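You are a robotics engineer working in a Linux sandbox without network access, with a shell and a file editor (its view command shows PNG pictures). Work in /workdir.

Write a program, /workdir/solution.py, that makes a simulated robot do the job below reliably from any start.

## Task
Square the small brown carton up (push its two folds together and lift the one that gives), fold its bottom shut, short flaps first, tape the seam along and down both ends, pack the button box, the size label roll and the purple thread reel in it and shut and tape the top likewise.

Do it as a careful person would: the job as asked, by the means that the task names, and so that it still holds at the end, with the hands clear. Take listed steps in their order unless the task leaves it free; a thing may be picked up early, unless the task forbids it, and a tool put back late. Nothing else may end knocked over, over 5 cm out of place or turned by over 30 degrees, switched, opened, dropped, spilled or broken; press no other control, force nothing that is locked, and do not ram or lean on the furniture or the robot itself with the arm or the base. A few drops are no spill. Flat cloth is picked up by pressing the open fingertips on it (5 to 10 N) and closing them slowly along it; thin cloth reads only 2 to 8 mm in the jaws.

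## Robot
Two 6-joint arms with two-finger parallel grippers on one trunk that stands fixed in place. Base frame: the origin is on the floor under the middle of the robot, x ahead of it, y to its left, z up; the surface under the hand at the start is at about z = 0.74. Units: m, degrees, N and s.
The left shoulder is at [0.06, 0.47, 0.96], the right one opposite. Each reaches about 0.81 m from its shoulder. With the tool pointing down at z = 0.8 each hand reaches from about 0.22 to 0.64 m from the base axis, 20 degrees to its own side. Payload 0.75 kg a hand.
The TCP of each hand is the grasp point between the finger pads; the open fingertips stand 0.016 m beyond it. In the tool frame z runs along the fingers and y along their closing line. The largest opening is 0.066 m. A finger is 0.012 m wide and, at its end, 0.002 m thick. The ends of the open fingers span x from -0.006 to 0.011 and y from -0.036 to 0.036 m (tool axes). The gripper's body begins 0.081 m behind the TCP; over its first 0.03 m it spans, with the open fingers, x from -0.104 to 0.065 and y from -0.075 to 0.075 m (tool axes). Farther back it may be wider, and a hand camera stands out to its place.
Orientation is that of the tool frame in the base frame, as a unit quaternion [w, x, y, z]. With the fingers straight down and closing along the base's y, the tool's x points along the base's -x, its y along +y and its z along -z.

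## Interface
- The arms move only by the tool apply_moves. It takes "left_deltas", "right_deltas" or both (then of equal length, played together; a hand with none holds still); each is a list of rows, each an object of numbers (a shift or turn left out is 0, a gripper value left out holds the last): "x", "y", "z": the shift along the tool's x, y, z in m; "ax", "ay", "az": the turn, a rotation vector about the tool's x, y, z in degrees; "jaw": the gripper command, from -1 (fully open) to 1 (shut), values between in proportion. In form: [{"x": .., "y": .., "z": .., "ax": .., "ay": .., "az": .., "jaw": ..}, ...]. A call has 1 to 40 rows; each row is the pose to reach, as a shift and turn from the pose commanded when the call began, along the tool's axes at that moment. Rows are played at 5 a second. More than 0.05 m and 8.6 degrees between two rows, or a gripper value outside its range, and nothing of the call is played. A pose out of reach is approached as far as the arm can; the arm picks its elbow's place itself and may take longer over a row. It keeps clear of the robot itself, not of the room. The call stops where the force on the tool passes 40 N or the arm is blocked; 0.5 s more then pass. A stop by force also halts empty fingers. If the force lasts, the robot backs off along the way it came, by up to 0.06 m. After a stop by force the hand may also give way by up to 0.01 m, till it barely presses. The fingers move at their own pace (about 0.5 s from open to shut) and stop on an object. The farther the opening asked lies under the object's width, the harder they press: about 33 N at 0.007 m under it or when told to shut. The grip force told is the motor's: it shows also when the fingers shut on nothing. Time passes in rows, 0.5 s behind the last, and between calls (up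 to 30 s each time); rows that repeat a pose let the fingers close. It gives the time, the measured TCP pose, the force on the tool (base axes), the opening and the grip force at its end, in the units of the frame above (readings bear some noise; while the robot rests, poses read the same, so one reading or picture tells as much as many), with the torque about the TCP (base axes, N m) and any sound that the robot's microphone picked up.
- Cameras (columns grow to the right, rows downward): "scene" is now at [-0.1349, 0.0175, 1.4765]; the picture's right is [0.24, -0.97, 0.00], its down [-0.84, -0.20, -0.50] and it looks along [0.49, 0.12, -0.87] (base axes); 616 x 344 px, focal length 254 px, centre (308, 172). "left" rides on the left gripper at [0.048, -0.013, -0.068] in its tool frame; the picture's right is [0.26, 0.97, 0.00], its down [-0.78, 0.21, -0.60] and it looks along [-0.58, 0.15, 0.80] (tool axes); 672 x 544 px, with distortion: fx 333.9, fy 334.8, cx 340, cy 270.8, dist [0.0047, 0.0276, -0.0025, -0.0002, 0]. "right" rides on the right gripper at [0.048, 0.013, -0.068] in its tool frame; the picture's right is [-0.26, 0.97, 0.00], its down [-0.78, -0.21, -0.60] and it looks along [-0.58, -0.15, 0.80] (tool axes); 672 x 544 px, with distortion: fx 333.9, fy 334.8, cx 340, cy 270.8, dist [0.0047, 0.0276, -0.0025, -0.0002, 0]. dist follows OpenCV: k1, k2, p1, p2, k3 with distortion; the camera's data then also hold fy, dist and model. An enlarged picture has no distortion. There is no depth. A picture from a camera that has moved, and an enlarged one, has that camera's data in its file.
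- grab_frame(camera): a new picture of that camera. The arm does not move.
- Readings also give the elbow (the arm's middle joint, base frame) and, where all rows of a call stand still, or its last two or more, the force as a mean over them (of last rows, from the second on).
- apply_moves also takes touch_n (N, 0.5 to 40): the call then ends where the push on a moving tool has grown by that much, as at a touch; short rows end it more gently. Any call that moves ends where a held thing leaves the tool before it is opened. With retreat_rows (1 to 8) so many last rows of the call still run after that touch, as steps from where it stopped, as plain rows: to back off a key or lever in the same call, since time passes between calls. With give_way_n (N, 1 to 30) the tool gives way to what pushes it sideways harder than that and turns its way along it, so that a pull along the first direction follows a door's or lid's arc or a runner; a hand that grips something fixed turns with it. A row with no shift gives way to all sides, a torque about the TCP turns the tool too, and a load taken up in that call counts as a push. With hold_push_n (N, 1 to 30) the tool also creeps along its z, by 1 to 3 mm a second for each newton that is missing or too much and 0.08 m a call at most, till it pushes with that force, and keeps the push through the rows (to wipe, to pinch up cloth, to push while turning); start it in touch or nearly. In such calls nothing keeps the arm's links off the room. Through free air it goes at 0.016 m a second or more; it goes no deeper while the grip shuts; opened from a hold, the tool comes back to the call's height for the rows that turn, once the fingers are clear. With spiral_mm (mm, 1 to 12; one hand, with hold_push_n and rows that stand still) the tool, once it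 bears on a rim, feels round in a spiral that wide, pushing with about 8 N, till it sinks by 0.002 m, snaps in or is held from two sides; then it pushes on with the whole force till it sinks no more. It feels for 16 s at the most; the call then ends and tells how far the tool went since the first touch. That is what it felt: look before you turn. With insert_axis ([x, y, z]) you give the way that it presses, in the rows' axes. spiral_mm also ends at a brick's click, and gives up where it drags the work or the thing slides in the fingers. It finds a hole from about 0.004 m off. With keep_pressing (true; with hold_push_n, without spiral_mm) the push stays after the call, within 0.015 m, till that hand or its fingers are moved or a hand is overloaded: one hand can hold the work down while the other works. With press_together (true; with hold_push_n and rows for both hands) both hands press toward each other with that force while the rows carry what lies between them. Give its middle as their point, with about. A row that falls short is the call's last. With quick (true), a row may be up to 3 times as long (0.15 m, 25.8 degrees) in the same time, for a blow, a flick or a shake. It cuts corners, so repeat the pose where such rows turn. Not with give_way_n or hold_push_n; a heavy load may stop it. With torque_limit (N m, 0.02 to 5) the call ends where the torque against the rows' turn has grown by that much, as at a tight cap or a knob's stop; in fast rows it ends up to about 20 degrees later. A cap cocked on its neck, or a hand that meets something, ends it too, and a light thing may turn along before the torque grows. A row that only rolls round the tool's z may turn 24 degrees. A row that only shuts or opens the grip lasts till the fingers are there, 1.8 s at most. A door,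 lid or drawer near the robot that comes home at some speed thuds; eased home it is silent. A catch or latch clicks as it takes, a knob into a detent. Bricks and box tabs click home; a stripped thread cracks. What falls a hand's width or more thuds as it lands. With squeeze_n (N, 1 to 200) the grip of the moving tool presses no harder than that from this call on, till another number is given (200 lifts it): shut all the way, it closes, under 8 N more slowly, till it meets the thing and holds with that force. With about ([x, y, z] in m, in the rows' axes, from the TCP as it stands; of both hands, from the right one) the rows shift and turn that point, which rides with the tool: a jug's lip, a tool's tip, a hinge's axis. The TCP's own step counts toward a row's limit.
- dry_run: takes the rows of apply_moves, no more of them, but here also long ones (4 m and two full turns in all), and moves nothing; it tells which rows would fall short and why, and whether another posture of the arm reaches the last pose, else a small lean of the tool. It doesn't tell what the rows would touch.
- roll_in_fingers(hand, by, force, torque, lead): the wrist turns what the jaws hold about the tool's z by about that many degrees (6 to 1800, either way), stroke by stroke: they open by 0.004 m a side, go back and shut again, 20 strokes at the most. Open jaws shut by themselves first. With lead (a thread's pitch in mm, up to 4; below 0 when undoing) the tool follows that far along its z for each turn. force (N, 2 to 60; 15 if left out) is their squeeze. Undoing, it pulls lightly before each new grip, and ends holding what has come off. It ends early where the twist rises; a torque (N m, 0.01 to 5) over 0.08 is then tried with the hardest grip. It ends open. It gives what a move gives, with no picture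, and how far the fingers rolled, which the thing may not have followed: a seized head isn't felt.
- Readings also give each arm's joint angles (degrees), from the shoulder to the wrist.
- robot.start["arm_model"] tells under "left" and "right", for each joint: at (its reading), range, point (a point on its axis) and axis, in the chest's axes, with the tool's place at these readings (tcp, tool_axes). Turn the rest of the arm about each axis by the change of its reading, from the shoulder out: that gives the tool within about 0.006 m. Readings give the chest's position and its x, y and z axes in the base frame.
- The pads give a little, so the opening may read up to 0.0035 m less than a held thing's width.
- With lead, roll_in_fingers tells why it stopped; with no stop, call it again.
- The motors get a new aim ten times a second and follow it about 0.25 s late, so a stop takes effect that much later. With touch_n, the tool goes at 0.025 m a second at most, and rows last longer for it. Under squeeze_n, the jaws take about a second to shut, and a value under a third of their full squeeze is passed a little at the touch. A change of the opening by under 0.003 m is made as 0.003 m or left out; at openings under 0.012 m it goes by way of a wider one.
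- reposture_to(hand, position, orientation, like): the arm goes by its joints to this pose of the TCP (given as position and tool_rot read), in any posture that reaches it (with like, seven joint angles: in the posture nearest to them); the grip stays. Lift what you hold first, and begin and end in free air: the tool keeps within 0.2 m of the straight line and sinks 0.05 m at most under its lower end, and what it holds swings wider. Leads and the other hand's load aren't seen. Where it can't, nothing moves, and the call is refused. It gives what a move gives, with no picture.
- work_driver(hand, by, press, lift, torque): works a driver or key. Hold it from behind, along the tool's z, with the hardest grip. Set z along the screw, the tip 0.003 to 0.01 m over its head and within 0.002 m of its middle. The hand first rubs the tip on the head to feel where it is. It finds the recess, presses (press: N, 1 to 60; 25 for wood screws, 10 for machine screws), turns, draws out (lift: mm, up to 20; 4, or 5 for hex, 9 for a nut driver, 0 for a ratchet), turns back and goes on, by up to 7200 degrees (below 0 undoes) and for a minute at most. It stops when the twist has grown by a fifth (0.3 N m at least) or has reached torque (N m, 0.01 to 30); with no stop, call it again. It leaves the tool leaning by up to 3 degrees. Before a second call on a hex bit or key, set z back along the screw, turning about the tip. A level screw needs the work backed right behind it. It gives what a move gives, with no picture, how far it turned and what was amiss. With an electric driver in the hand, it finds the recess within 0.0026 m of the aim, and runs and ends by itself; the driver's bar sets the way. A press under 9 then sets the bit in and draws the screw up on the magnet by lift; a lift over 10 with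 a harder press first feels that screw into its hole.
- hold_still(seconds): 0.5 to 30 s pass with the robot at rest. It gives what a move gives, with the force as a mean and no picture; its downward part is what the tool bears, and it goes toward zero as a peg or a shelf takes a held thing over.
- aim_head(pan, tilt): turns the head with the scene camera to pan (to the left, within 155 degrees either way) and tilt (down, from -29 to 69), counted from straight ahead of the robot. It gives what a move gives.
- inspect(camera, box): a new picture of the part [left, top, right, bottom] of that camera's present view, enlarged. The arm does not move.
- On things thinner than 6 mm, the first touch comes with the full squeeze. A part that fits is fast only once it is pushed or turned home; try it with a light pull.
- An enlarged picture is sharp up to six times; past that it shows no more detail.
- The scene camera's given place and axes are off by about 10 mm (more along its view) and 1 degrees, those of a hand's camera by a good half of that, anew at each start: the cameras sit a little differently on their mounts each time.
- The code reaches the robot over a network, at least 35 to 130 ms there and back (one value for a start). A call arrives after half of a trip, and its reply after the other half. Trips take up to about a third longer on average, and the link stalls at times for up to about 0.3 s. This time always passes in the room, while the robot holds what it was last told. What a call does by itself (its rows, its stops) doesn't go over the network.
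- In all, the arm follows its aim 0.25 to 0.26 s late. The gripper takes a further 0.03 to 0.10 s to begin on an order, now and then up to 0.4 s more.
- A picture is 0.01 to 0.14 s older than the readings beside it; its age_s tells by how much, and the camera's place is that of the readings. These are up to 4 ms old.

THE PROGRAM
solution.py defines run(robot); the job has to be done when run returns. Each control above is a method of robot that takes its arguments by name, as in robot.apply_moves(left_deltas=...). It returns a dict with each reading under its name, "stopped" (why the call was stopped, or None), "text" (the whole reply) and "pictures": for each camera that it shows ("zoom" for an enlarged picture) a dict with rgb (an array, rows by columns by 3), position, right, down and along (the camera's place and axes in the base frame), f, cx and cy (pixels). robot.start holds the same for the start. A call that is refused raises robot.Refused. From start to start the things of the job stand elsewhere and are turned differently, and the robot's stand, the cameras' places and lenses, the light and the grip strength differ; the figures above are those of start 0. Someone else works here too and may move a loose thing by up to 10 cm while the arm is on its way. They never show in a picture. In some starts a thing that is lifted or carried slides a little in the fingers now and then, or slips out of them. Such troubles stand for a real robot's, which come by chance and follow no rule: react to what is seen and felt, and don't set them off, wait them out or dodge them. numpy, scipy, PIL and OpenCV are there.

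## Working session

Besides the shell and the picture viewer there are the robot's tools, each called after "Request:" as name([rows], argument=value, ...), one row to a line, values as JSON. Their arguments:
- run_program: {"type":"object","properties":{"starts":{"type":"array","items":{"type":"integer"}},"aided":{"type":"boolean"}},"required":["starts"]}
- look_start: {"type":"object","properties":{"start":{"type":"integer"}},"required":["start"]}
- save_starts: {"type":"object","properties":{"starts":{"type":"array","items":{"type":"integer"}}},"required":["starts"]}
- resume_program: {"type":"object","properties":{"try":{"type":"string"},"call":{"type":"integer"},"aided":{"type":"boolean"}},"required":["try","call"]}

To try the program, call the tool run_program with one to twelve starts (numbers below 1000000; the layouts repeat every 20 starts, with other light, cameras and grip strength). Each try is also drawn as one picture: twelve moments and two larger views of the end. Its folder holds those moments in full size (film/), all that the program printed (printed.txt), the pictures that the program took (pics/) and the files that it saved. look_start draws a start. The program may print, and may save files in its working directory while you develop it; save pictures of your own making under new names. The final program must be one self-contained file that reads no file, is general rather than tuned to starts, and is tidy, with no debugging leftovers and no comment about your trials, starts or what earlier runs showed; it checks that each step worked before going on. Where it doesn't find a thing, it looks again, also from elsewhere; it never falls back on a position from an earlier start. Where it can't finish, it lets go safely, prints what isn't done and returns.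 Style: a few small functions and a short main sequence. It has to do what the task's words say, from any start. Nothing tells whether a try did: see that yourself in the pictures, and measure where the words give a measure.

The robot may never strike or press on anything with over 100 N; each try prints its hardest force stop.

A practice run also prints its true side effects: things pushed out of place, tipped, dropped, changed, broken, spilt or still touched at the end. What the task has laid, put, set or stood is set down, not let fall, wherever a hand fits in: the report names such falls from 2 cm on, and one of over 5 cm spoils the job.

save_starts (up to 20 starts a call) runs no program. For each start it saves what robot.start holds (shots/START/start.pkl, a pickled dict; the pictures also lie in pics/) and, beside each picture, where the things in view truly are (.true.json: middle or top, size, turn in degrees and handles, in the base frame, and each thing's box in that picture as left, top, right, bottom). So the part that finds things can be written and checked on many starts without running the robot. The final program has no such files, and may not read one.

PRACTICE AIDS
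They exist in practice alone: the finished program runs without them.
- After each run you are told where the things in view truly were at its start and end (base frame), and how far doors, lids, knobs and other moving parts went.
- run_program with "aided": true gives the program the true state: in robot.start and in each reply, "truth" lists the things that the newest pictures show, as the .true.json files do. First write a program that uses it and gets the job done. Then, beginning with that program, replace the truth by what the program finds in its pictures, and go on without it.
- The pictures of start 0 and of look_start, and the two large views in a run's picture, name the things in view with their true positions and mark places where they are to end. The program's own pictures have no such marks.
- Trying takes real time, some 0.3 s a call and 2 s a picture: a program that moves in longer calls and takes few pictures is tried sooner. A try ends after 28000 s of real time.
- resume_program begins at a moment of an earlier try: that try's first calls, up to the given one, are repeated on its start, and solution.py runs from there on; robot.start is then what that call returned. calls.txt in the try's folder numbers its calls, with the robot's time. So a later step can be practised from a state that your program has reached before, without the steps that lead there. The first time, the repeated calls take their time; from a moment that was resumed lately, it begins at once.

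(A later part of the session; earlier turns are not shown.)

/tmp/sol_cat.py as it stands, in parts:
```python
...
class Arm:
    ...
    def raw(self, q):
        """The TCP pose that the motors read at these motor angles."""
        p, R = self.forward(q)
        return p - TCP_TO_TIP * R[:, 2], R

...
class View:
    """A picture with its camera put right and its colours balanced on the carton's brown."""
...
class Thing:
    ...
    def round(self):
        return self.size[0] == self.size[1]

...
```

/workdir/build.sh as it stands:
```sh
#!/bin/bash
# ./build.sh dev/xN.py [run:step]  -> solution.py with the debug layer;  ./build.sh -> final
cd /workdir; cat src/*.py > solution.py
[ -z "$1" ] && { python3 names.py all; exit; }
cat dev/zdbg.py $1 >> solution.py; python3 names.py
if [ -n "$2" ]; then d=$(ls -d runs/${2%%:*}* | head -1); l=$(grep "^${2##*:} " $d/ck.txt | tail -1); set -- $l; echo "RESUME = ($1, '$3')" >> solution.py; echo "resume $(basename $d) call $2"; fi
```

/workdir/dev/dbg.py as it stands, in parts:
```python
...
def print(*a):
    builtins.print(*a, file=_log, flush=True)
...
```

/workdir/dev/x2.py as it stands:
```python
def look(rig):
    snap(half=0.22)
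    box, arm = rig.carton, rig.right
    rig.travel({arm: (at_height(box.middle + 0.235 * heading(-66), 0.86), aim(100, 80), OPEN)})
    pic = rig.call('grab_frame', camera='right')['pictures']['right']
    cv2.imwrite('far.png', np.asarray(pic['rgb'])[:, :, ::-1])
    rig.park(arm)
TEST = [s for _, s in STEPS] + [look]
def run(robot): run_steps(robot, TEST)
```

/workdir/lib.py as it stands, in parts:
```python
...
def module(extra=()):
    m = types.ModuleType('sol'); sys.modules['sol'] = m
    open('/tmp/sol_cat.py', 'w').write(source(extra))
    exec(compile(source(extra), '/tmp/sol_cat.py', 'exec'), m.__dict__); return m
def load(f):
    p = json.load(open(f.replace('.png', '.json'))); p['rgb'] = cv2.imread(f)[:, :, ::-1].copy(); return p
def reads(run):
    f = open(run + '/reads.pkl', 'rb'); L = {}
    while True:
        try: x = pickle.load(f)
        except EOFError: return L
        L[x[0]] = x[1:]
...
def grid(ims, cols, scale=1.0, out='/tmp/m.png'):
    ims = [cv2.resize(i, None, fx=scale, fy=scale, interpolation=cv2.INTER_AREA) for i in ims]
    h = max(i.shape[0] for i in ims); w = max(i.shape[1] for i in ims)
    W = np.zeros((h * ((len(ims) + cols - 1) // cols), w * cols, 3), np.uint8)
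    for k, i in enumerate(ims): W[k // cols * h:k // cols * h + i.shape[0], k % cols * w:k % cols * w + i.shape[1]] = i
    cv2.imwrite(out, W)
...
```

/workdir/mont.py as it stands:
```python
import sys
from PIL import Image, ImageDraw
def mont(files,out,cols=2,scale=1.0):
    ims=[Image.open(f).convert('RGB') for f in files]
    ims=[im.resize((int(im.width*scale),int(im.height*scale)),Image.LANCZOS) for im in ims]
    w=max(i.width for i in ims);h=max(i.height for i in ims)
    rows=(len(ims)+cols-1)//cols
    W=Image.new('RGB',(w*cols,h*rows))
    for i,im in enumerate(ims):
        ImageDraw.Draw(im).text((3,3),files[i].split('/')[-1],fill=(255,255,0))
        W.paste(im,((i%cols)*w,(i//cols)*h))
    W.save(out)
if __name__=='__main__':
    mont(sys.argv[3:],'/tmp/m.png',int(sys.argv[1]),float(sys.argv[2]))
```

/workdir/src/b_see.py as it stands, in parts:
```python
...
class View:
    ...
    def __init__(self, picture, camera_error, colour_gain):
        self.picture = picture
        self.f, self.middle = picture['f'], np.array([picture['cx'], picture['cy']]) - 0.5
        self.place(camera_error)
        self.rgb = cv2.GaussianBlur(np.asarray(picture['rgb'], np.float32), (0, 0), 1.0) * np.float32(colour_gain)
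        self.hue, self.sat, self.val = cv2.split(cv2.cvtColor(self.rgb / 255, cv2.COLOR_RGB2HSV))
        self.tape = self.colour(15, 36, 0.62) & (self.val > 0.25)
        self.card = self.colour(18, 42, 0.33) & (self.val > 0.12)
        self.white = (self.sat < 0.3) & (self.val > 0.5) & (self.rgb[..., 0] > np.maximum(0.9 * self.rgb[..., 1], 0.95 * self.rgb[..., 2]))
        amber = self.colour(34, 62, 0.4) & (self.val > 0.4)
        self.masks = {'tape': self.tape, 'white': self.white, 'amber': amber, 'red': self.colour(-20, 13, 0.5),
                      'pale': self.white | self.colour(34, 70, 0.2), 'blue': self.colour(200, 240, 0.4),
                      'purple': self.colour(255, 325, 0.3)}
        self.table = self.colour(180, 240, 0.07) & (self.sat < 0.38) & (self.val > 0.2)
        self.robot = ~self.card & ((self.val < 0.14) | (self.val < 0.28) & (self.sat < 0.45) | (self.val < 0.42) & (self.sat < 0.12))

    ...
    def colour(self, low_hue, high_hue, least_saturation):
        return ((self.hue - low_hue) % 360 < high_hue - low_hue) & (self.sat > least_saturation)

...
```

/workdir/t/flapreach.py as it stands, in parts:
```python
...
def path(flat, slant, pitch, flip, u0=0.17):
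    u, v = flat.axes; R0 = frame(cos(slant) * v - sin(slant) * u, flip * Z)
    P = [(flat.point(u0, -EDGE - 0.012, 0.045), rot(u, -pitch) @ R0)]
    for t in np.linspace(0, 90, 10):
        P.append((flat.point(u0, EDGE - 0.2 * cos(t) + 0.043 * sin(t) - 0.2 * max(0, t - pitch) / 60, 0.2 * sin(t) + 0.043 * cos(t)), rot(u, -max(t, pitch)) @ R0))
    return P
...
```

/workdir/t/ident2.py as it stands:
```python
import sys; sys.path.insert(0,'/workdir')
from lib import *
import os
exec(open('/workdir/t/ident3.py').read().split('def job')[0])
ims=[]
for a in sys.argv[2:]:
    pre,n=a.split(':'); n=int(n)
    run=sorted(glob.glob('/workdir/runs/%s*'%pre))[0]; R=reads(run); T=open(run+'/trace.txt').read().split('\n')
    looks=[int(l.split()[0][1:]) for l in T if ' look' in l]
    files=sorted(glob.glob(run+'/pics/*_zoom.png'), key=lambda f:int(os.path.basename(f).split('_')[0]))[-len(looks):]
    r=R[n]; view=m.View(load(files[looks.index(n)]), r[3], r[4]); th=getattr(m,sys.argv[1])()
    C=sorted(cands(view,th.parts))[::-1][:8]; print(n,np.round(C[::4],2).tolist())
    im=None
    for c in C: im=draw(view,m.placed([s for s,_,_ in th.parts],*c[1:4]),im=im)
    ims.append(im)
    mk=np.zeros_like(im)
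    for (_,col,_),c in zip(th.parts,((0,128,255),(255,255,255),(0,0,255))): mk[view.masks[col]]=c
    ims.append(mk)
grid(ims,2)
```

View /workdir/runs/097_start113/pics/053_zoom.png

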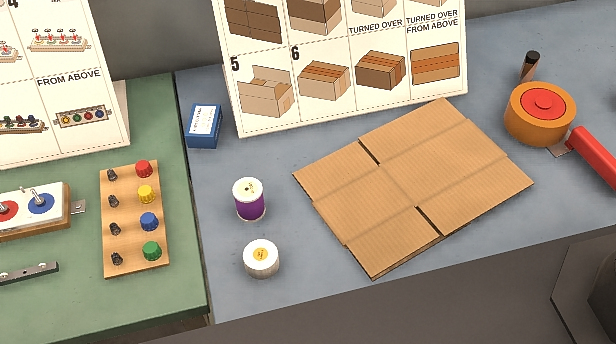

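View /tmp/m.png

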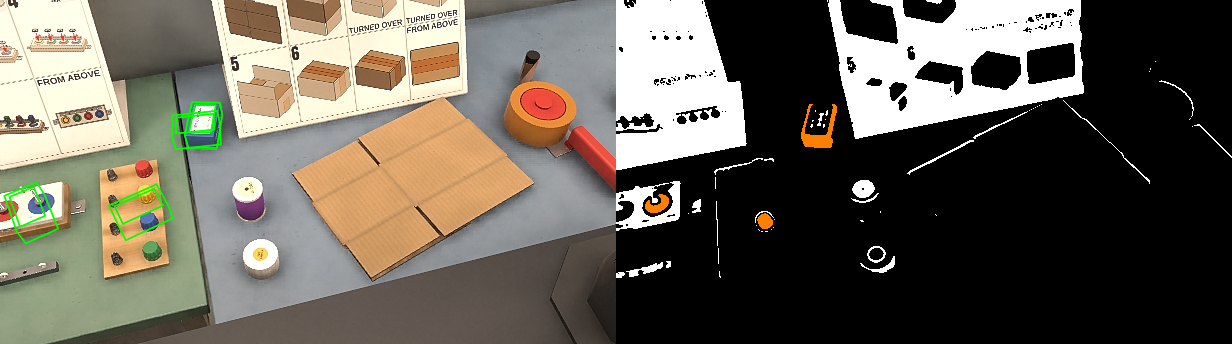

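```bash
cd /workdir && cat lib.py | head -70; cat > /tmp/q.py <<'E'
import sys; sys.path.insert(0,'/workdir')
from lib import *
m=module()
run='/workdir/runs/097_start113'; R=reads(run); r=R[46]
view=m.View(load(run+'/pics/053_zoom.png'), r[3], r[4]); print(r[4])
for name,(x,y) in dict(label=(203,118),label2=(200,125),leaf=(330,125),roll=(250,255),table=(300,250),blue=(200,143),reel=(240,187)).items():
    print(name, view.rgb[y,x].round(), view.hue[y,x].round(), view.sat[y,x].round(2), view.val[y,x].round(2))
E
python3 /tmp/q.py
```

```text
"""offline helpers: loads src/*.py as one module"""
import glob, json, pickle, numpy as np, cv2, types, sys
def source(extra=()):
    return '\n'.join(open(f).read() for f in sorted(glob.glob('/workdir/src/*.py')) + list(extra))
def module(extra=()):
    m = types.ModuleType('sol'); sys.modules['sol'] = m
    open('/tmp/sol_cat.py', 'w').write(source(extra))
    exec(compile(source(extra), '/tmp/sol_cat.py', 'exec'), m.__dict__); return m
def load(f):
    p = json.load(open(f.replace('.png', '.json'))); p['rgb'] = cv2.imread(f)[:, :, ::-1].copy(); return p
def reads(run):
    f = open(run + '/reads.pkl', 'rb'); L = {}
    while True:
        try: x = pickle.load(f)
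        except EOFError: return L
        L[x[0]] = x[1:]
def draw(view, solids, colour=(0, 255, 0), im=None):
    im = np.ascontiguousarray(np.asarray(view.picture['rgb'])[:, :, ::-1]) if im is None else im
    for s in solids: cv2.polylines(im, [cv2.convexHull((16 * view.project(s)).astype(np.int32))], True, colour, 1, cv2.LINE_AA, 4)
    return im
def grid(ims, cols, scale=1.0, out='/tmp/m.png'):
    ims = [cv2.resize(i, None, fx=scale, fy=scale, interpolation=cv2.INTER_AREA) for i in ims]
    h = max(i.shape[0] for i in ims); w = max(i.shape[1] for i in ims)
    W = np.zeros((h * ((len(ims) + cols - 1) // cols), w * cols, 3), np.uint8)
    for k, i in enumerate(ims): W[k // cols * h:k // cols * h + i.shape[0], k % cols * w:k % cols * w + i.shape[1]] = i
    cv2.imwrite(out, W)
np.set_printoptions(suppress=True, linewidth=200, precision=4)
[0.818  0.8734 0.9154]
label [207. 220. 215.] 156.0 0.06 0.86
label2 [208. 222. 224.] 188.0 0.07 0.88
leaf [105. 115. 124.] 208.0 0.15 0.49
roll [209. 223. 228.] 198.0 0.09 0.9
table [131. 142. 151.] 205.0 0.14 0.59
blue [45. 64. 91.] 215.0 0.51 0.36
reel [208. 222. 196.] 91.0 0.12 0.87
```

```bash
cd /workdir && python3 - <<'E'
import re
p='src/b_see.py'; s=open(p).read()
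old=s[s.index("        self.rgb = cv2.GaussianBlur"):s.index("        amber = self.colour")]
new='''        raw = cv2.GaussianBlur(np.asarray(picture['rgb'], np.float32), (0, 0), 1.0)
        self.rgb = raw * np.float32(colour_gain)
        self.hue, self.sat, self.val = cv2.split(cv2.cvtColor(self.rgb / 255, cv2.COLOR_RGB2HSV))
        self.tape = self.colour(15, 36, 0.62) & (self.val > 0.25)
        self.card = self.colour(18, 42, 0.33) & (self.val > 0.12)
        warm, glaring = self.rgb[..., 0] > np.maximum(0.9 * self.rgb[..., 1], 0.95 * self.rgb[..., 2]), raw[..., 0] > 235
        self.white = (self.sat < 0.3) & (self.val > 0.5) & (warm | glaring)
'''
s=s.replace(old,new); open(p,'w').write(s)
E
./build.sh dev/x2.py >/dev/null; time python3 t/ident3.py 097 094 09 08 2>&1 | cut -c1-220; ls shots | tr '\n' ' '
```

```text
the thread reel 223 median 0.9 low 0.09/08913/75 0.09/09113/73 0.8/097113/52 0.8/097113/52 
   false 0/0/0/09772/75 0/0/0/09772/75 0/0/0/09772/46 0/0/0/09772/46
   ring true max [0.39 0.39 0.4  0.4 ] false min [1 1 1 1]
the label roll 244 median 0.75 low 0.56/097113/41 0.56/097113/41 0.56/097113/46 0.56/097113/46 
   false 0.73/467/424/097113/52 0.73/467/424/097113/52 0.34/474/332/08744/31 0.32/474/335/09424/45
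   ring true max [0.18 0.18 0.28 0.29] false min [0.11 0.15 0.15 0.15]
the button box 182 median 0.8 low 0.62/09465/41 0.62/09465/41 0.63/08742/46 0.64/09232/41 
   false 0.2/555/273/09772/41 0.2/555/273/09772/41 0.19/492/276/08913/41 0.18/551/288/08912/41
   ring true max [0.12 0.19 0.21 0.22] false min [1 1 1 1]
the tape gun 126 median 0.9 low 0.8/09236/41 0.83/09756/44 0.83/09756/44 0.85/09756/42 
   false 0.17/621/-488/09428/41 0.17/621/-488/09428/41 0.16/623/-485/09748/41 0.16/623/-485/09748/41
   ring true max [0.05 0.05 0.05 0.06] false min [1 1 1 1]
0 1 10 11 12 13 14 15 16 17 18 19 2 3 4 5 6 7 8 9 
real	2m11.892s
user	4m7.902s
sys	0m0.680s
```

```bash
cd /workdir && ls runs/097*/far.png && python3 mont.py 4 0.45 runs/097*/far.png
```

```text
runs/097_start26/far.png
runs/097_start29/far.png
runs/097_start30/far.png
runs/097_start43/far.png
runs/097_start48/far.png
runs/097_start54/far.png
runs/097_start55/far.png
runs/097_start56/far.png
runs/097_start58/far.png
runs/097_start59/far.png
runs/097_start72/far.png
```

View /tmp/m.png

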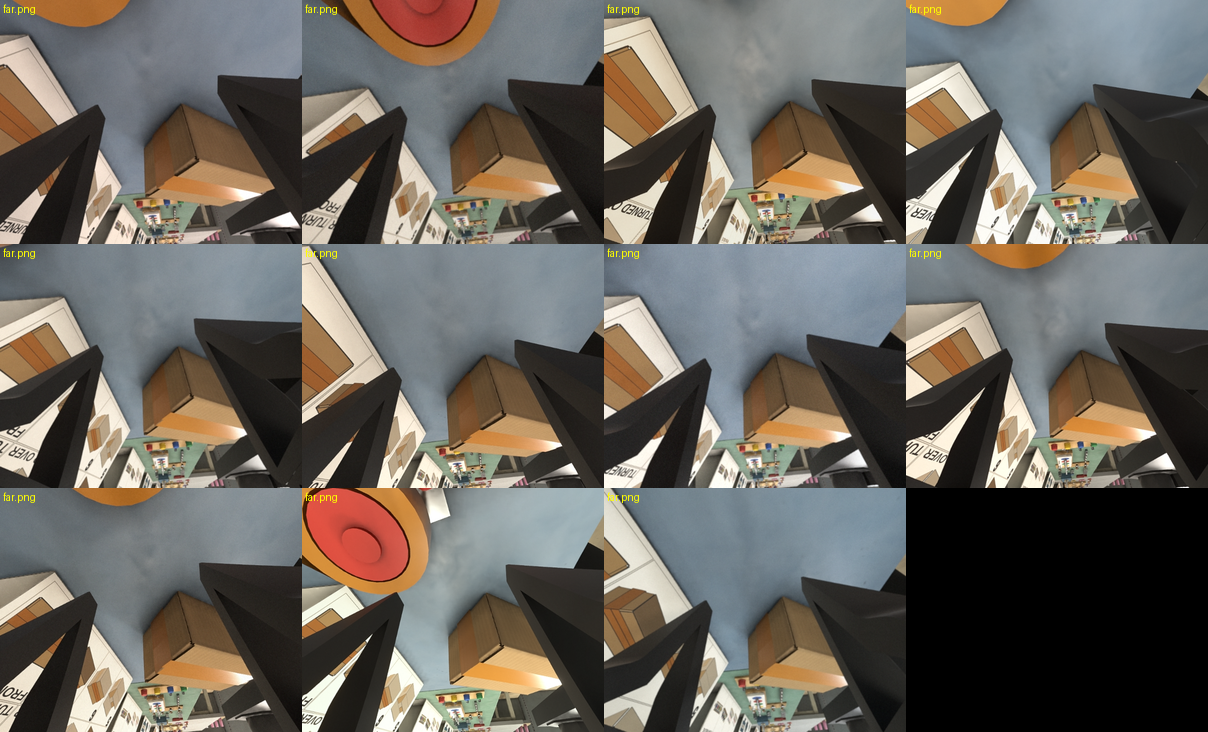

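```bash
cd /workdir && cat > /tmp/q.py <<'E'
import sys; sys.path.insert(0,'/workdir')
from lib import *
ims=[]
for f in sorted(glob.glob('runs/097*/far.png')):
    im=cv2.imread(f)[200:480,290:600][::-1,::-1].copy()
    hsv=cv2.cvtColor(cv2.GaussianBlur(im,(0,0),1.0),cv2.COLOR_BGR2HSV).astype(np.float32)
    hsv[...,1]=np.clip((hsv[...,1]-60)*2.0,0,255); hsv[...,2]=np.clip(hsv[...,2]*1.7,0,255)
    o=cv2.cvtColor(hsv.astype(np.uint8),cv2.COLOR_HSV2BGR); cv2.putText(o,f[14:16],(5,270),0,0.6,(0,255,255),2); ims.append(o)
grid(ims,4,1.0)
E
python3 /tmp/q.py
```

```text
(no output)
```

View /tmp/m.png

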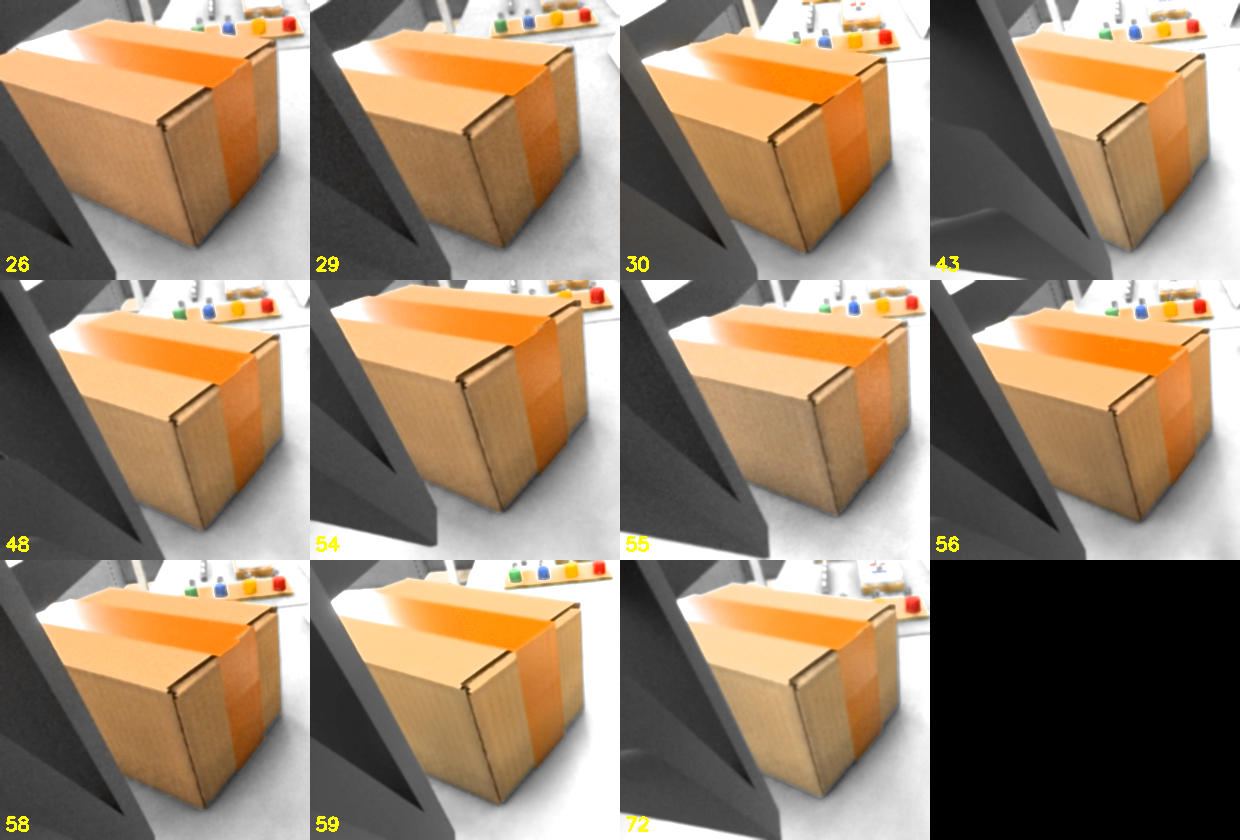

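```bash
cd /workdir && python3 t/ident2.py label_roll 097_start113:52 097_start113:41 && python3 - <<'E'
import cv2
im=cv2.imread('/tmp/m.png'); print(im.shape)
E
```

```text
52 [[0.73, 0.47, 0.42, 217.69, 0.41], [0.58, 0.3, -0.04, 321.04, 0.0]]
41 [[0.56, 0.3, -0.04, 347.47, 0.0], [0.05, 0.5, 0.14, 183.6, 0.03]]
(688, 1232, 3)
```

View /tmp/m.png

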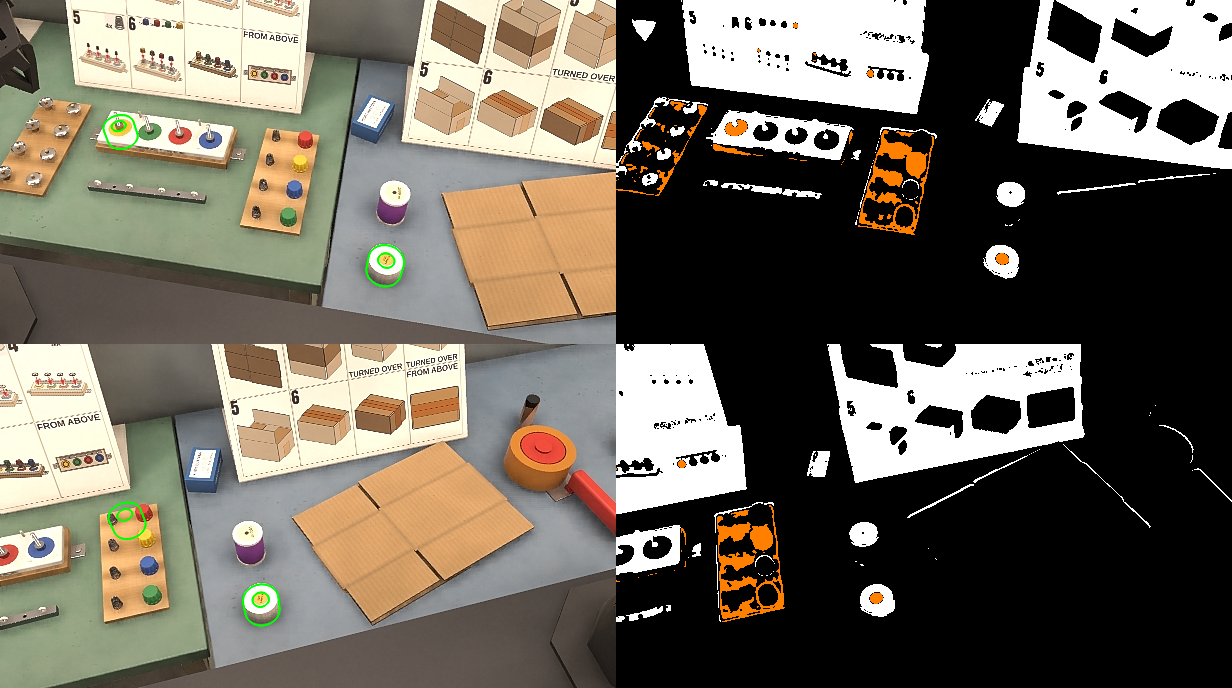

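```bash
cd /workdir && cat src/f_goods.py src/z_main.py
```

```text
# ---------------------------------------------------------------- handling the goods

CARRY_HEIGHT = 0.975


def grasp(thing, yaw, pitch):
    """The hand's pose on a thing's top; a long thing is taken nearer to its far end."""
    length, width, height = thing.size
    return thing.point(up=height - 0.016) + 0.4 * (length - width) * heading(yaw), aim(yaw, pitch)


def grasp_yaws(thing):
    return thing.yaw + np.arange(0, 360, 20 if thing.round else 180)


def ease(rig, arm, thing, yaw, pitch):
    """The least room, in mm or degrees, that a grasp leaves to the arm's limits and to the things around."""
    p, R = grasp(thing, yaw, pitch)
    hand, others = p + HAND_HULL @ R.T, [other for other in rig.goods if other.name != thing.name]
    if isinstance(rig.carton, Box):
        others.append(Thing('', [((LENGTH + 0.01, WIDTH + 0.01, HEIGHT + FLAP), [])], None, rig.carton.middle, rig.carton.yaw))
    leaflet = (rig.back + 0.55 * (hand[:, 2] - TABLE) - hand[:, 0])[hand[:, 2] > 0.83].min()
    return min(arm.margin([(p, R)]) + 3, 1000 * min(leaflet, arm.deck_room(p, R), *(other.gap(hand) for other in others)))


def packing_grasp(rig, thing, yaws):
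    """The right hand's best grasp that is steep enough to stand the thing in the carton: (ease, yaw, pitch)."""
    return max((min(12, ease(rig, rig.right, thing, yaw, pitch)) - abs(pitch - 80) / 4, yaw, pitch)
               for yaw in yaws for pitch in (88, 80, 72, 64))


def pick_up(rig, arm, thing, yaw, pitch):
    p, R = grasp(thing, yaw, pitch)
    rig.travel({arm: (at_height(p, CARRY_HEIGHT), R, OPEN)})
    arm.move(p + 0.06 * Z, R)
    rig.settle(arm)
    if has_moved(rig, thing) or not arm.move(p, step=0.008):
        raise Dropped(f'{thing.name} is not where it was')
    arm.take(thing.size[1] - 0.008)
    arm.move(p + 0.05 * Z, step=0.015)


def set_down(rig, arm, thing, above, pose):
    """Lowers the held thing from a point above its place, a little to one side where it catches on something, and lets go."""
    p, R = pose
    arm.move(above, R)
    rig.settle(arm)
    for aside in [0 * X] + [0.01 * heading(yaw_of(R[:, 1]) + turn) for turn in (0, 180, 90, 270)]:
        arm.move(at_height(p + aside, min(arm.p[2] + 0.02, p[2] + 0.06)), R, step=0.008)
        arm.lower(p + aside)
        if arm.where()[2] < p[2] + 0.014:
            break
    arm.grip(thing.size[1] + 0.01)
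    arm.follow([(p + 0.06 * Z, R), (above,)], step=0.01)


def free_places(rig, thing, keep_clear):
    """The thing at each place of bare table that is clear of the other goods and of some points."""
    view = rig.look(np.array([0.42, 0.06, TABLE]), 0.38)
    bare = view.table | (view.outline(placed([1.1 * solid for solid, _, _ in thing.parts], *thing.middle[:2], thing.yaw)) > 0)
    foot = np.vstack([cylinder(0.6 * thing.size[0], (0,)), cylinder(0.02, (0,), -0.035)])
    places = [replace(thing, middle=middle, yaw=60) for middle in cuboid(np.arange(0.29, 0.6, 0.015), np.arange(-0.05, 0.22, 0.015), (TABLE,))]
    return [place for place in places if place.gap(keep_clear) > 0.012 and bare[view.outline([place.middle + foot]) > 0].mean() > 0.97
            and all(other.gap(place.middle) > 0.6 * thing.size[0] + 0.008 for other in rig.goods if other is not thing)]


def ways_aside(rig, thing, keep_clear):
    """The ways to move a thing to a free place, each with its merit: it is easy, and the right hand can take it from there."""
    places = [(packing_grasp(rig, place, [place.yaw])[0], place) for place in free_places(rig, thing, keep_clear)]
    for arm, pitch in product((rig.left, rig.right), (80, 70, 60, 50)):
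        first, yaw = max((ease(rig, arm, thing, yaw, pitch), yaw) for yaw in grasp_yaws(thing))
        for later, place in sorted(places, key=lambda pair: -pair[0])[:8]:
            second, last_yaw = max((ease(rig, arm, place, yaw, pitch), yaw) for yaw in grasp_yaws(place))
            yield min(first, second, later + 3, 10) + later / 4 + pitch / 10, arm, thing, yaw, pitch, place, last_yaw


def set_aside(rig, things, keep_clear):
    """Moves the handiest of some things to a free place, if there is one."""
    ways = [way for thing in things for way in ways_aside(rig, thing, keep_clear)]
    if ways:
        _, arm, thing, yaw, pitch, place, last_yaw = max(ways, key=lambda way: way[0])
        p, R = grasp(place, last_yaw, pitch)
        height = CARRY_HEIGHT if arm is rig.right and isinstance(rig.carton, Box) else p[2] + 0.085
        with rig.attempt():
            pick_up(rig, arm, thing, yaw, pitch)
            arm.move(at_height(arm.p, height), step=0.02)
            rig.travel({arm: (at_height(p, height), R)})
            set_down(rig, arm, thing, p + 0.08 * Z, (p - 0.002 * Z, R))
            thing.middle, thing.yaw = place.middle, place.yaw
        locate(rig, thing)


def make_room(rig):
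    """Moves the goods off the places that the carton and the left hand are going to need."""
    flat, spot = flat_place(rig, see_flat(rig)), work_spot(rig)
    p, R = pin(flat, 0.007)
    needed = np.vstack([p + HAND_HULL @ R.T, *(cylinder(radius, (TABLE,), *spot[:2]) for radius in (0.05, 0.09, 0.122)),
                        *(flat.point(along, across) for along, across in product((0.025, 0.055), np.linspace(-EDGE, EDGE, 13)))])
    for _ in range(5):
        set_aside(rig, [thing for thing in rig.goods if thing.gap(needed) < 0.004], needed)
    rig.spot = work_spot(rig)


def packing_poses(box, thing, yaw, pitch):
    """The hand's poses that stand the held thing in its slot, leaning so that the hand fits between the flaps."""
    (along, across), (p, R) = thing.slot, grasp(thing, yaw, pitch)
    length, width, height = thing.size
    body = cylinder(width / 2, (0, height)) if thing.round else cuboid((-length / 2, length / 2), (-width / 2, width / 2), (0, height))
    body = (placed([body], *thing.middle[:2], thing.yaw)[0] - p) @ R
    for slack in (0, 8, -8):
        R = rot(box.axes[1], -np.degrees(6.2 * along)) @ aim(box.yaw + np.copysign(90, across) + slack, 79)
        yield at_height(box.point(along, across) - R @ body.mean(0), TABLE + 2 * BOARD + 0.001 - (body @ R[2]).min()), R


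def put_in(rig, thing, yaw, pitch):
    """Stands the held thing on the carton's floor; once it is over the opening, it can only end up inside."""
    def best_pose(box):
        return max(packing_poses(box, thing, yaw, pitch), key=lambda pose: min(5, arm.margin([pose])))

    arm = rig.right
    arm.move(at_height(arm.p, CARRY_HEIGHT), step=0.02)
    rig.travel({arm: (at_height(rig.carton.middle, CARRY_HEIGHT), best_pose(rig.carton)[1])})
    rig.goods.remove(thing)
    box = see_box(rig)
    p, R = best_pose(box)
    above = p + (HEIGHT + FLAP + 0.015) * Z - np.copysign(0.014, thing.slot[1]) * box.axes[1]
    set_down(rig, arm, thing, above, (p, R))


def pack(rig):
    """Puts the goods in with the right hand, the handiest first; what it cannot get at is first brought nearer."""
    set_in_place(rig)
    least_ease = 2
    for _ in range(12):
        see_box(rig)
        for thing in rig.goods:
            locate(rig, thing)
        (room, yaw, pitch), thing = max(((packing_grasp(rig, t, grasp_yaws(t)), t) for t in rig.goods), key=lambda pair: pair[0])
        if room < least_ease:
            set_aside(rig, rig.goods, cylinder(0.1, (TABLE,), *rig.carton.middle[:2]))
            least_ease -= 3
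            continue
        with rig.attempt():
            pick_up(rig, rig.right, thing, yaw, pitch)
            put_in(rig, thing, yaw, pitch)
            least_ease = 2
        if not rig.goods:
            return
    raise Failed(' and '.join(thing.name for thing in rig.goods) + ' could not be put in')


# ---------------------------------------------------------------- the job

def shutting(end):
    return [(f'fold the short {end} flaps', fold_short_flaps), (f'fold the long {end} flaps', fold_long_flaps),
            (f'tape the {end}', tape), ('leave the tape gun in its place', tidy_gun)]


STEPS = [('find the carton', survey), ('calibrate the camera', calibrate), ('find the gun and the goods', find_everything),
         ('make room', make_room), ('open the carton', open_and_stand), ('square it up', square_up), *shutting('bottom'),
         ('turn the carton over', turn_over), ('pack the goods', pack), *shutting('top')]


def let_go(rig):
    """Lowers whatever is still carried till it stands, opens the hands and takes them away."""
    for arm in (rig.right, rig.left):
        with suppress(Failed, rig.robot.Refused):
            if arm.carrying:
                arm.lower(at_height(arm.p, TABLE + 0.01))
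            arm.grip(OPEN)
            rig.park(arm)


def run(robot):
    rig = Rig(robot)
    for done, (_, step) in enumerate(STEPS):
        try:
            step(rig)
        except (Failed, robot.Refused) as trouble:
            print(f'Stopped, as {trouble}. Not done:', '; '.join(name for name, _ in STEPS[done:]))
            let_go(rig)
            return
    print('The carton is packed and taped.')
```

```bash
cd /workdir && cat src/e_shut.py
```

```text
# ---------------------------------------------------------------- folding

def bending_path(hinge, inward, upright, lean, fold):
    """The hand first leans over with the pinched flap, then opens and presses it on with the outer fingertip."""
    axis = np.cross(Z, inward)
    # fold, lean, jaw and how far below the flap the hand aims
    keys = [(0, 0, 0, 0.002), (lean, lean, 0, 0.01), (lean + 4, lean, 0.008, 0.01), (lean + 17, lean - 6, 0.04, 0.009), (fold, 0, 0.04, 0.005)]
    stages = np.vstack([np.linspace(a, b, count + 1)[1:] for a, b, count in zip(keys, keys[1:], (11, 1, 4, 10))])
    return [(hinge + rot(axis, a) @ (0.043 * Z - 0.0015 * inward) - load * Z + rot(axis, b) @ inward * jaw / 2, rot(axis, b) @ upright, jaw)
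            for a, b, jaw, load in stages]


def bend_flap(rig, hinge, inward, lean, fold):
    arm = rig.right
    upright = max((frame(-Z, k * inward) for k in (1, -1)), key=lambda R: arm.margin(bending_path(hinge, inward, R, 25, fold)))
    path = max((bending_path(hinge, inward, upright, lean - less, fold) for less in (0, 3, 6, 9)), key=lambda way: min(0, arm.margin(way)))
    rig.travel({arm: (hinge + 0.1 * Z, upright, 0.045)})
    arm.move(hinge + 0.043 * Z, step=0.012)
    rig.settle(arm)
    arm.grip(SHUT)
    arm.follow(path, step=0.01, turn=6)


def crease(rig, hinge, inward):
    """Straddles the wall and its bent flap and squeezes them together; tells whether the flap stayed under the finger."""
    arm, astride = rig.right, hinge + 0.011 * inward
    arm.move(astride + 0.045 * Z, jaw=OPEN)
    rig.settle(arm)
    arm.move(astride - 0.027 * Z, step=0.008)
    arm.move(astride - 0.034 * Z, jaw=0.052, step=0.002)
    rig.settle(arm)
    arm.grip(0.03)
    creased = arm.reading('width') < 0.038
    rig.wait(30 if creased else 0.5)
    arm.grip(0.05 if creased else OPEN)
    arm.shift(0.07 * Z, step=0.004)
    return creased


def fold_short_flap(rig, side):
    """Bends a short flap in and creases it against its wall; tells whether it stays down."""
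    arm, box = rig.right, see_box(rig)
    hinge, inward = box.wall(side, 0)
    hinge = hinge + 0.015 * box.axes[1]
    bend_flap(rig, hinge, inward, 58, 115)
    arm.shift(0.06 * Z, step=0.008)
    creased = any(crease(rig, hinge - back * inward, inward) for back in (0, 0.005, 0.009))
    rig.carton = box.with_flap('short_flaps', side, 90 if creased else 60)
    rig.park(arm, clear=box.rim + FLAP + 0.03)
    return creased


def fold_short_flaps(rig):
    set_in_place(rig)
    for side in (-1, 1):
        if not any(fold_short_flap(rig, side) for _ in range(3)):
            raise Failed('a short flap would not stay folded')


def fold_long_flap(rig, arm, first):
    """Lays the shut fingers' underside on the edge of the long flap on the arm's side and leads that edge down."""
    box, load = rig.carton, 0.028 if arm is rig.left else 0.015
    hinge, inward = box.wall(0, arm.side)

    def pose(fold, below):
        R = aim(box.yaw + 33 - 90 * arm.side, np.interp(fold, [35, 85], [10, 45]))
        return hinge + FLAP * (cos(fold) * Z + sin(fold) * inward) - R @ [0.0105, 0, -0.017] - below * Z, R, SHUT

    rig.travel({arm: pose(first, -0.04 - FLAP * (1 - cos(first)))})
    arm.move(*pose(first, -0.01), step=0.01)
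    rig.settle(arm)
    arm.follow([pose(first + 2, 0.004), pose(first + 8, 0.6 * load)], step=0.004)
    arm.follow([pose(fold, load) for fold in np.linspace(first + 16, 90, 12)], step=0.004)
    rig.wait(20)
    arm.follow([pose(80, 0), pose(55, -0.01), pose(55, -0.05)], step=0.006)
    rig.carton = box.with_flap('long_flaps', arm.side, 55)
    rig.park(arm, clear=0)


def fold_long_flaps(rig):
    set_in_place(rig)
    for _ in range(6):
        standing = [(arm, fold) for arm, fold in zip((rig.right, rig.left), see_box(rig, 'long_flaps').long_flaps) if fold < 34]
        if not standing:
            return
        arm, fold = standing[0]
        fold_long_flap(rig, arm, max(0, fold))
    raise Failed('the long flaps did not stay folded')


# ---------------------------------------------------------------- taping

# the gun lies on its side: x from the handle toward the roller, z along the roller
GUN_GRIP = np.array([0.0583, 0, 0.0107]), frame(sin(40) * X - cos(40) * Z, -Y)
ROLLER = np.array([0.2345, -0.031, 0.029])
GUN_TAPE = [np.vstack([cylinder(0.0125, (0.005, 0.053), *ROLLER[:2]), cuboid((0.1717,), (0.053,), (0.005, 0.053))]),
            cylinder(0.0505, (0.005, 0.053), 0.128, 0.028)]
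GUN_HULL = np.vstack([*GUN_TAPE, cuboid((-0.06,), (-0.011, 0.011), (0.011, 0.047))])


def in_hand(points, grip):
    """Points of the gun in the tool's frame."""
    return (points - grip[0]) @ grip[1]


def gun_pose(box, grip, along, above_rim, pitch, across=0.0, skew=0.0):
    """The hand's pose that puts the gun's roller at a place on the seam's line, with the gun pitched down."""
    u, v = heading(box.yaw + skew), heading(box.yaw + skew + 90)
    nose = cos(pitch) * u - sin(pitch) * Z
    R = np.column_stack([nose, np.cross(-v, nose), -v]) @ grip[1]
    return box.point(along, across, above_rim) - R @ in_hand(ROLLER, grip), R


def gun_aloft(rig):
    """The pose by way of which the gun is carried to the carton and back."""
    y = min(rig.gun.middle[1], rig.carton.middle[1] - 0.38)
    return gun_pose(Box(np.array([0.45, y, TABLE]), SEAM_YAW), GUN_GRIP, 0, 0.05, 65)


def gun_lying(rig, gun, grip=GUN_GRIP):
    """The hand's way from above down to the lying gun, rolled a little where the wrist would be at its limit."""
    p = gun.point(*grip[0])
    ways = [[(p + up * Z, rot(Z, gun.yaw) @ rot(X, roll) @ rot(Y, -raised) @ GUN_GRIP[1]) for up, raised in ((0.075, 10), (0.045, 4), (0, 0))]
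            for roll in (0, 4, -4)]
    return max(ways, key=lambda way: min(0, rig.right.margin(way)))


def see_grip(rig):
    """Notes how the gun sits in the hand, seen against the bare table beside the carton; tells whether it is fit to work with."""
    def grip(k):
        return GUN_GRIP[0] + k[0] * X, rot(Y, k[1]) @ GUN_GRIP[1]

    def solids(k):
        return [p + in_hand(points, grip(k)) @ R.T for points in GUN_TAPE]

    arm, (p, R) = rig.right, gun_pose(rig.carton, GUN_GRIP, 0.12, 0.87 - rig.carton.rim, 85, across=-0.17)
    height = max(arm.p[2], gun_aloft(rig)[0][2])
    arm.follow([(at_height(arm.p, height),), (at_height(p, height), R), (p,)])
    view, (p, R) = rig.look(arm.where(in_hand(ROLLER, GUN_GRIP)) + 0.03 * Z, 0.25), arm.measured()
    votes = view.votes(view.card | view.masks['red'])
    fits = [climb(lambda k: view.support(solids(k), votes), [0, turn], [0.004, 1.5]) for turn in (-3, -12, 6)]
    slid, turned = max(fits, key=lambda k: view.support(solids(k), votes))
    rig.grip = grip((slid, turned))
    return abs(slid) < 0.02 and -24 < turned < 6


def take_gun(rig):
    """Picks the gun up and sees how it sits; tells whether it is fit to work with."""
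    arm, (above, near, lying) = rig.right, gun_lying(rig, rig.gun)
    rig.travel({arm: (*above, OPEN)})
    arm.move(*near, step=0.012)
    rig.settle(arm)
    if has_moved(rig, rig.gun) or not arm.move(*lying, step=0.005):
        raise Dropped('the tape gun is not where it was')
    rig.gun_home = rig.gun_home or replace(rig.gun)
    arm.take(0.016)
    arm.hull = np.vstack([HAND_HULL, in_hand(GUN_HULL, GUN_GRIP)])
    arm.follow([near, above], step=0.01)
    rig.travel({arm: gun_aloft(rig)})
    return see_grip(rig)


def put_gun_back(rig):
    see_grip(rig)
    arm, (above, near, lying) = rig.right, gun_lying(rig, rig.gun_home, rig.grip)
    arm.move(*gun_aloft(rig))
    rig.travel({arm: above})
    rig.settle(arm)
    arm.follow([near, lying], step=0.005)
    arm.grip(OPEN)
    arm.follow([near, above], step=0.015)
    rig.park(arm, clear=0)


def sliding_paths(gun, home):
    """The ways in which a hand that holds the handle from above can slide the gun home, and tip it if it is on edge."""
    turn = wrap(home.yaw - gun.yaw)
    stages = [replace(gun, middle=gun.point(0.09) + k * (home.point(0.09) - gun.point(0.09)) - 0.09 * heading(gun.yaw + k * turn),
                      yaw=gun.yaw + k * turn) for k in np.linspace(0, 1, 13)]
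    for count, flip, lean in product((13, 7), (1, -1), (0, 20, 40, -15)):
        along, R, last = 0.035 + 0.0005 * lean, frame(sin(lean) * X - cos(lean) * Z, flip * Y), stages[count - 1]
        yield [(stage.point(along, 0, 0.014 + 0.016 * gun.toppled), rot(Z, stage.yaw) @ R) for stage in stages[:count]] \
            + [(last.point(along, -0.02, 0.036), rot(Z, last.yaw) @ rot(X, 55) @ R)] * gun.toppled


def tidy_gun(rig):
    """Finds the gun, and slides it back to where it was first found if it has fallen elsewhere."""
    arm, gun, home = rig.right, rig.gun, rig.gun_home
    for _ in range(4):
        locate(rig, gun)
        if not home or not gun.toppled and norm(gun.point(0.09) - home.point(0.09)) < 0.025 and abs(wrap(gun.yaw - home.yaw)) < 12:
            return
        path = max(sliding_paths(gun, home), key=lambda way: min(5, arm.margin(way)) + len(way) / 3)
        rig.travel({arm: (path[0][0] + 0.09 * Z, path[0][1], OPEN)})
        rig.settle(arm)
        arm.lower(path[0][0])
        arm.grip(SHUT)
        arm.follow([(p + 0.004 * Z, R) for p, R in path] + path[-1:], step=0.012, turn=4)
        arm.grip(OPEN)
        arm.shift(-0.06 * arm.R[:, 2], step=0.012)
        rig.park(arm)


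def hold_down(rig, along, across, above, R, jaw):
    """Brings the left fingertips in from the side and presses; tells whether the top is shut under them."""
    arm, box = rig.left, rig.carton
    rig.travel({arm: (box.point(along, 0.11, 0.07), R, jaw)})
    arm.move(box.point(along, 0.075, above))
    rig.settle(arm, within=0.003)
    arm.move(box.point(along, across, above), step=0.012)
    arm.move(box.point(along, across, -0.029), step=0.004)
    miss = arm.where() - box.point(along, across)
    return miss[2] < 0.02 and abs(miss @ box.axes[1]) < 0.016


def hold_shut(rig):
    """Presses the long flaps down with the open left hand, one finger on each."""
    for across in (-0.003, 0.004, -0.01):
        box = see_box(rig, 'long_flaps')
        if hold_down(rig, -0.05, across, 0.07, aim(box.yaw - 28, 52), OPEN):
            rig.carton = replace(box, long_flaps=(90, 90))
            return True
        let_up(rig)
    return False


def let_up(rig):
    arm = rig.left
    arm.move(at_height(arm.p, max(arm.where()[2], rig.carton.rim) + 0.022), step=0.005)
    arm.follow([(arm.p + 0.09 * rig.carton.axes[1] + up * Z,) for up in (0, 0.04)])


def roll(rig, *places, step=0.004):
    """Leads the gun's roller through places on the seam's line; gives where it ends up: along, across and above it."""
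    box = replace(rig.carton, middle=rig.carton.point(0, rig.aside))
    rig.right.follow([gun_pose(box, rig.grip, *place) for place in places], step=step, turn=2.5)
    return (rig.right.where(in_hand(ROLLER, rig.grip)) - box.point(0)) @ rot(Z, box.yaw)


def tape_far_end(rig):
    """Rolls up the far wall, harder each time, till the tape is heard to come off the roll, and over the edge."""
    for load in (0.023, 0.027, 0.031):
        square = 0.006, see_box(rig).angle - 91.5
        roll(rig, (0.135, 0.05, 90, -0.15), (0.135, 0.05, 101), (0.13, -0.055, 101, *square), step=0.015)
        rig.settle(rig.right, point=in_hand(ROLLER, rig.grip))
        rig.heard, pressed = '', 0.088
        for above in (-0.055, -0.049, -0.045, -0.03, -0.008):
            pressed = max(0.088, roll(rig, (pressed, above, 101, *square))[0]) - load
        if rig.heard.count('rip') > 1 and rig.heard.endswith('rip'):
            roll(rig, (0.084, 0.01, 97), (0.084, 0.029, 97), (0.072, 0.029, 97))
            return True
        roll(rig, (0.135, -0.008, 97), (0.135, 0.05, 97), (0.135, 0.05, 90, -0.17), step=0.012)
    return False


def tape_top(rig):
    """Rolls along the seam; half way, the left hand changes over from before the roller to behind it."""
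    rig.heard = ''
    _, drift, height = roll(rig, (0.072, -0.002, 97, -0.005))
    across, pressed = -0.002 - 0.8 * drift, height - 0.016
    roll(rig, (0.068, pressed, 97, across), (-0.005, pressed, 97, across))
    let_up(rig)
    roll(rig, (-0.02, pressed, 80, across))
    hold_down(rig, 0.05, 0.01, 0.025, aim(rig.carton.yaw - 65, 26), SHUT)
    roll(rig, (-0.1, pressed, 85, across), (-0.115, 0.005, 85, 0.006))
    return 'snap' not in rig.heard


def tape_near_end(rig):
    """Turns the gun round the edge, rolls down the near wall, harder till the tape is heard, and pulls away till it parts."""
    slant, pressed, load = (39, 0.011), -0.078, 0.024
    lag = roll(rig, (-0.122, 0.008, 70, 0.011), (-0.132, 0.008, *slant))[0] + 0.132
    roll(rig, *[(-0.132 - max(0, lag), above, *slant) for above in (0.008, -0.018)])
    rig.heard = ''
    for above in (-0.017, -0.018, -0.021, -0.028, -0.037, -0.048):
        pressed = min(-0.08, roll(rig, (pressed, above, *slant))[0]) + load
        load = min(0.031, load + 0.003 * ('rip' not in rig.heard))
    roll(rig, (-0.135, -0.048, 45), (-0.15, 0, 60), (-0.15, 0.06, 65), step=0.008)


def tape_seam(rig, aside):
    """Holds the flaps down and lays one strip; tells whether the tape was heard to run all the way."""
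    rig.aside = aside
    if not hold_shut(rig):
        return False
    ran = tape_far_end(rig) and tape_top(rig)
    if ran:
        tape_near_end(rig)
    else:
        rig.right.shift(0.08 * Z, step=0.008)
    let_up(rig)
    rig.park(rig.left, clear=0)
    return ran


def tape_shows(rig):
    """Whether the tape is seen to lie all along the seam and down the near wall."""
    box = see_box(rig)
    view, across = rig.look(box.point(0, 0, -0.03), 0.22), (-0.01, 0.01)
    patches = [cuboid((along, along + 0.02), across, (0,)) for along in np.arange(-0.08, 0.07, 0.02)]
    patches += [cuboid((-LENGTH / 2 - BOARD,), across, (-depth, -depth - 0.012)) for depth in (0.008, 0.02)]
    return min(view.share([np.array([box.point(*corner) for corner in patch])], view.tape) for patch in patches) > 0.6


def tape(rig):
    """Tapes the seam, anew and a little to one side where the strip falls short."""
    sides = cycle((0, 0.008, -0.007))
    for _ in range(8):
        tidy_gun(rig)
        bring_back(rig)
        ran = False
        with rig.attempt():
            ran = take_gun(rig) and tape_seam(rig, next(sides))
            put_gun_back(rig)
        if ran and tape_shows(rig):
            return
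    raise Failed('the tape would not hold')
```

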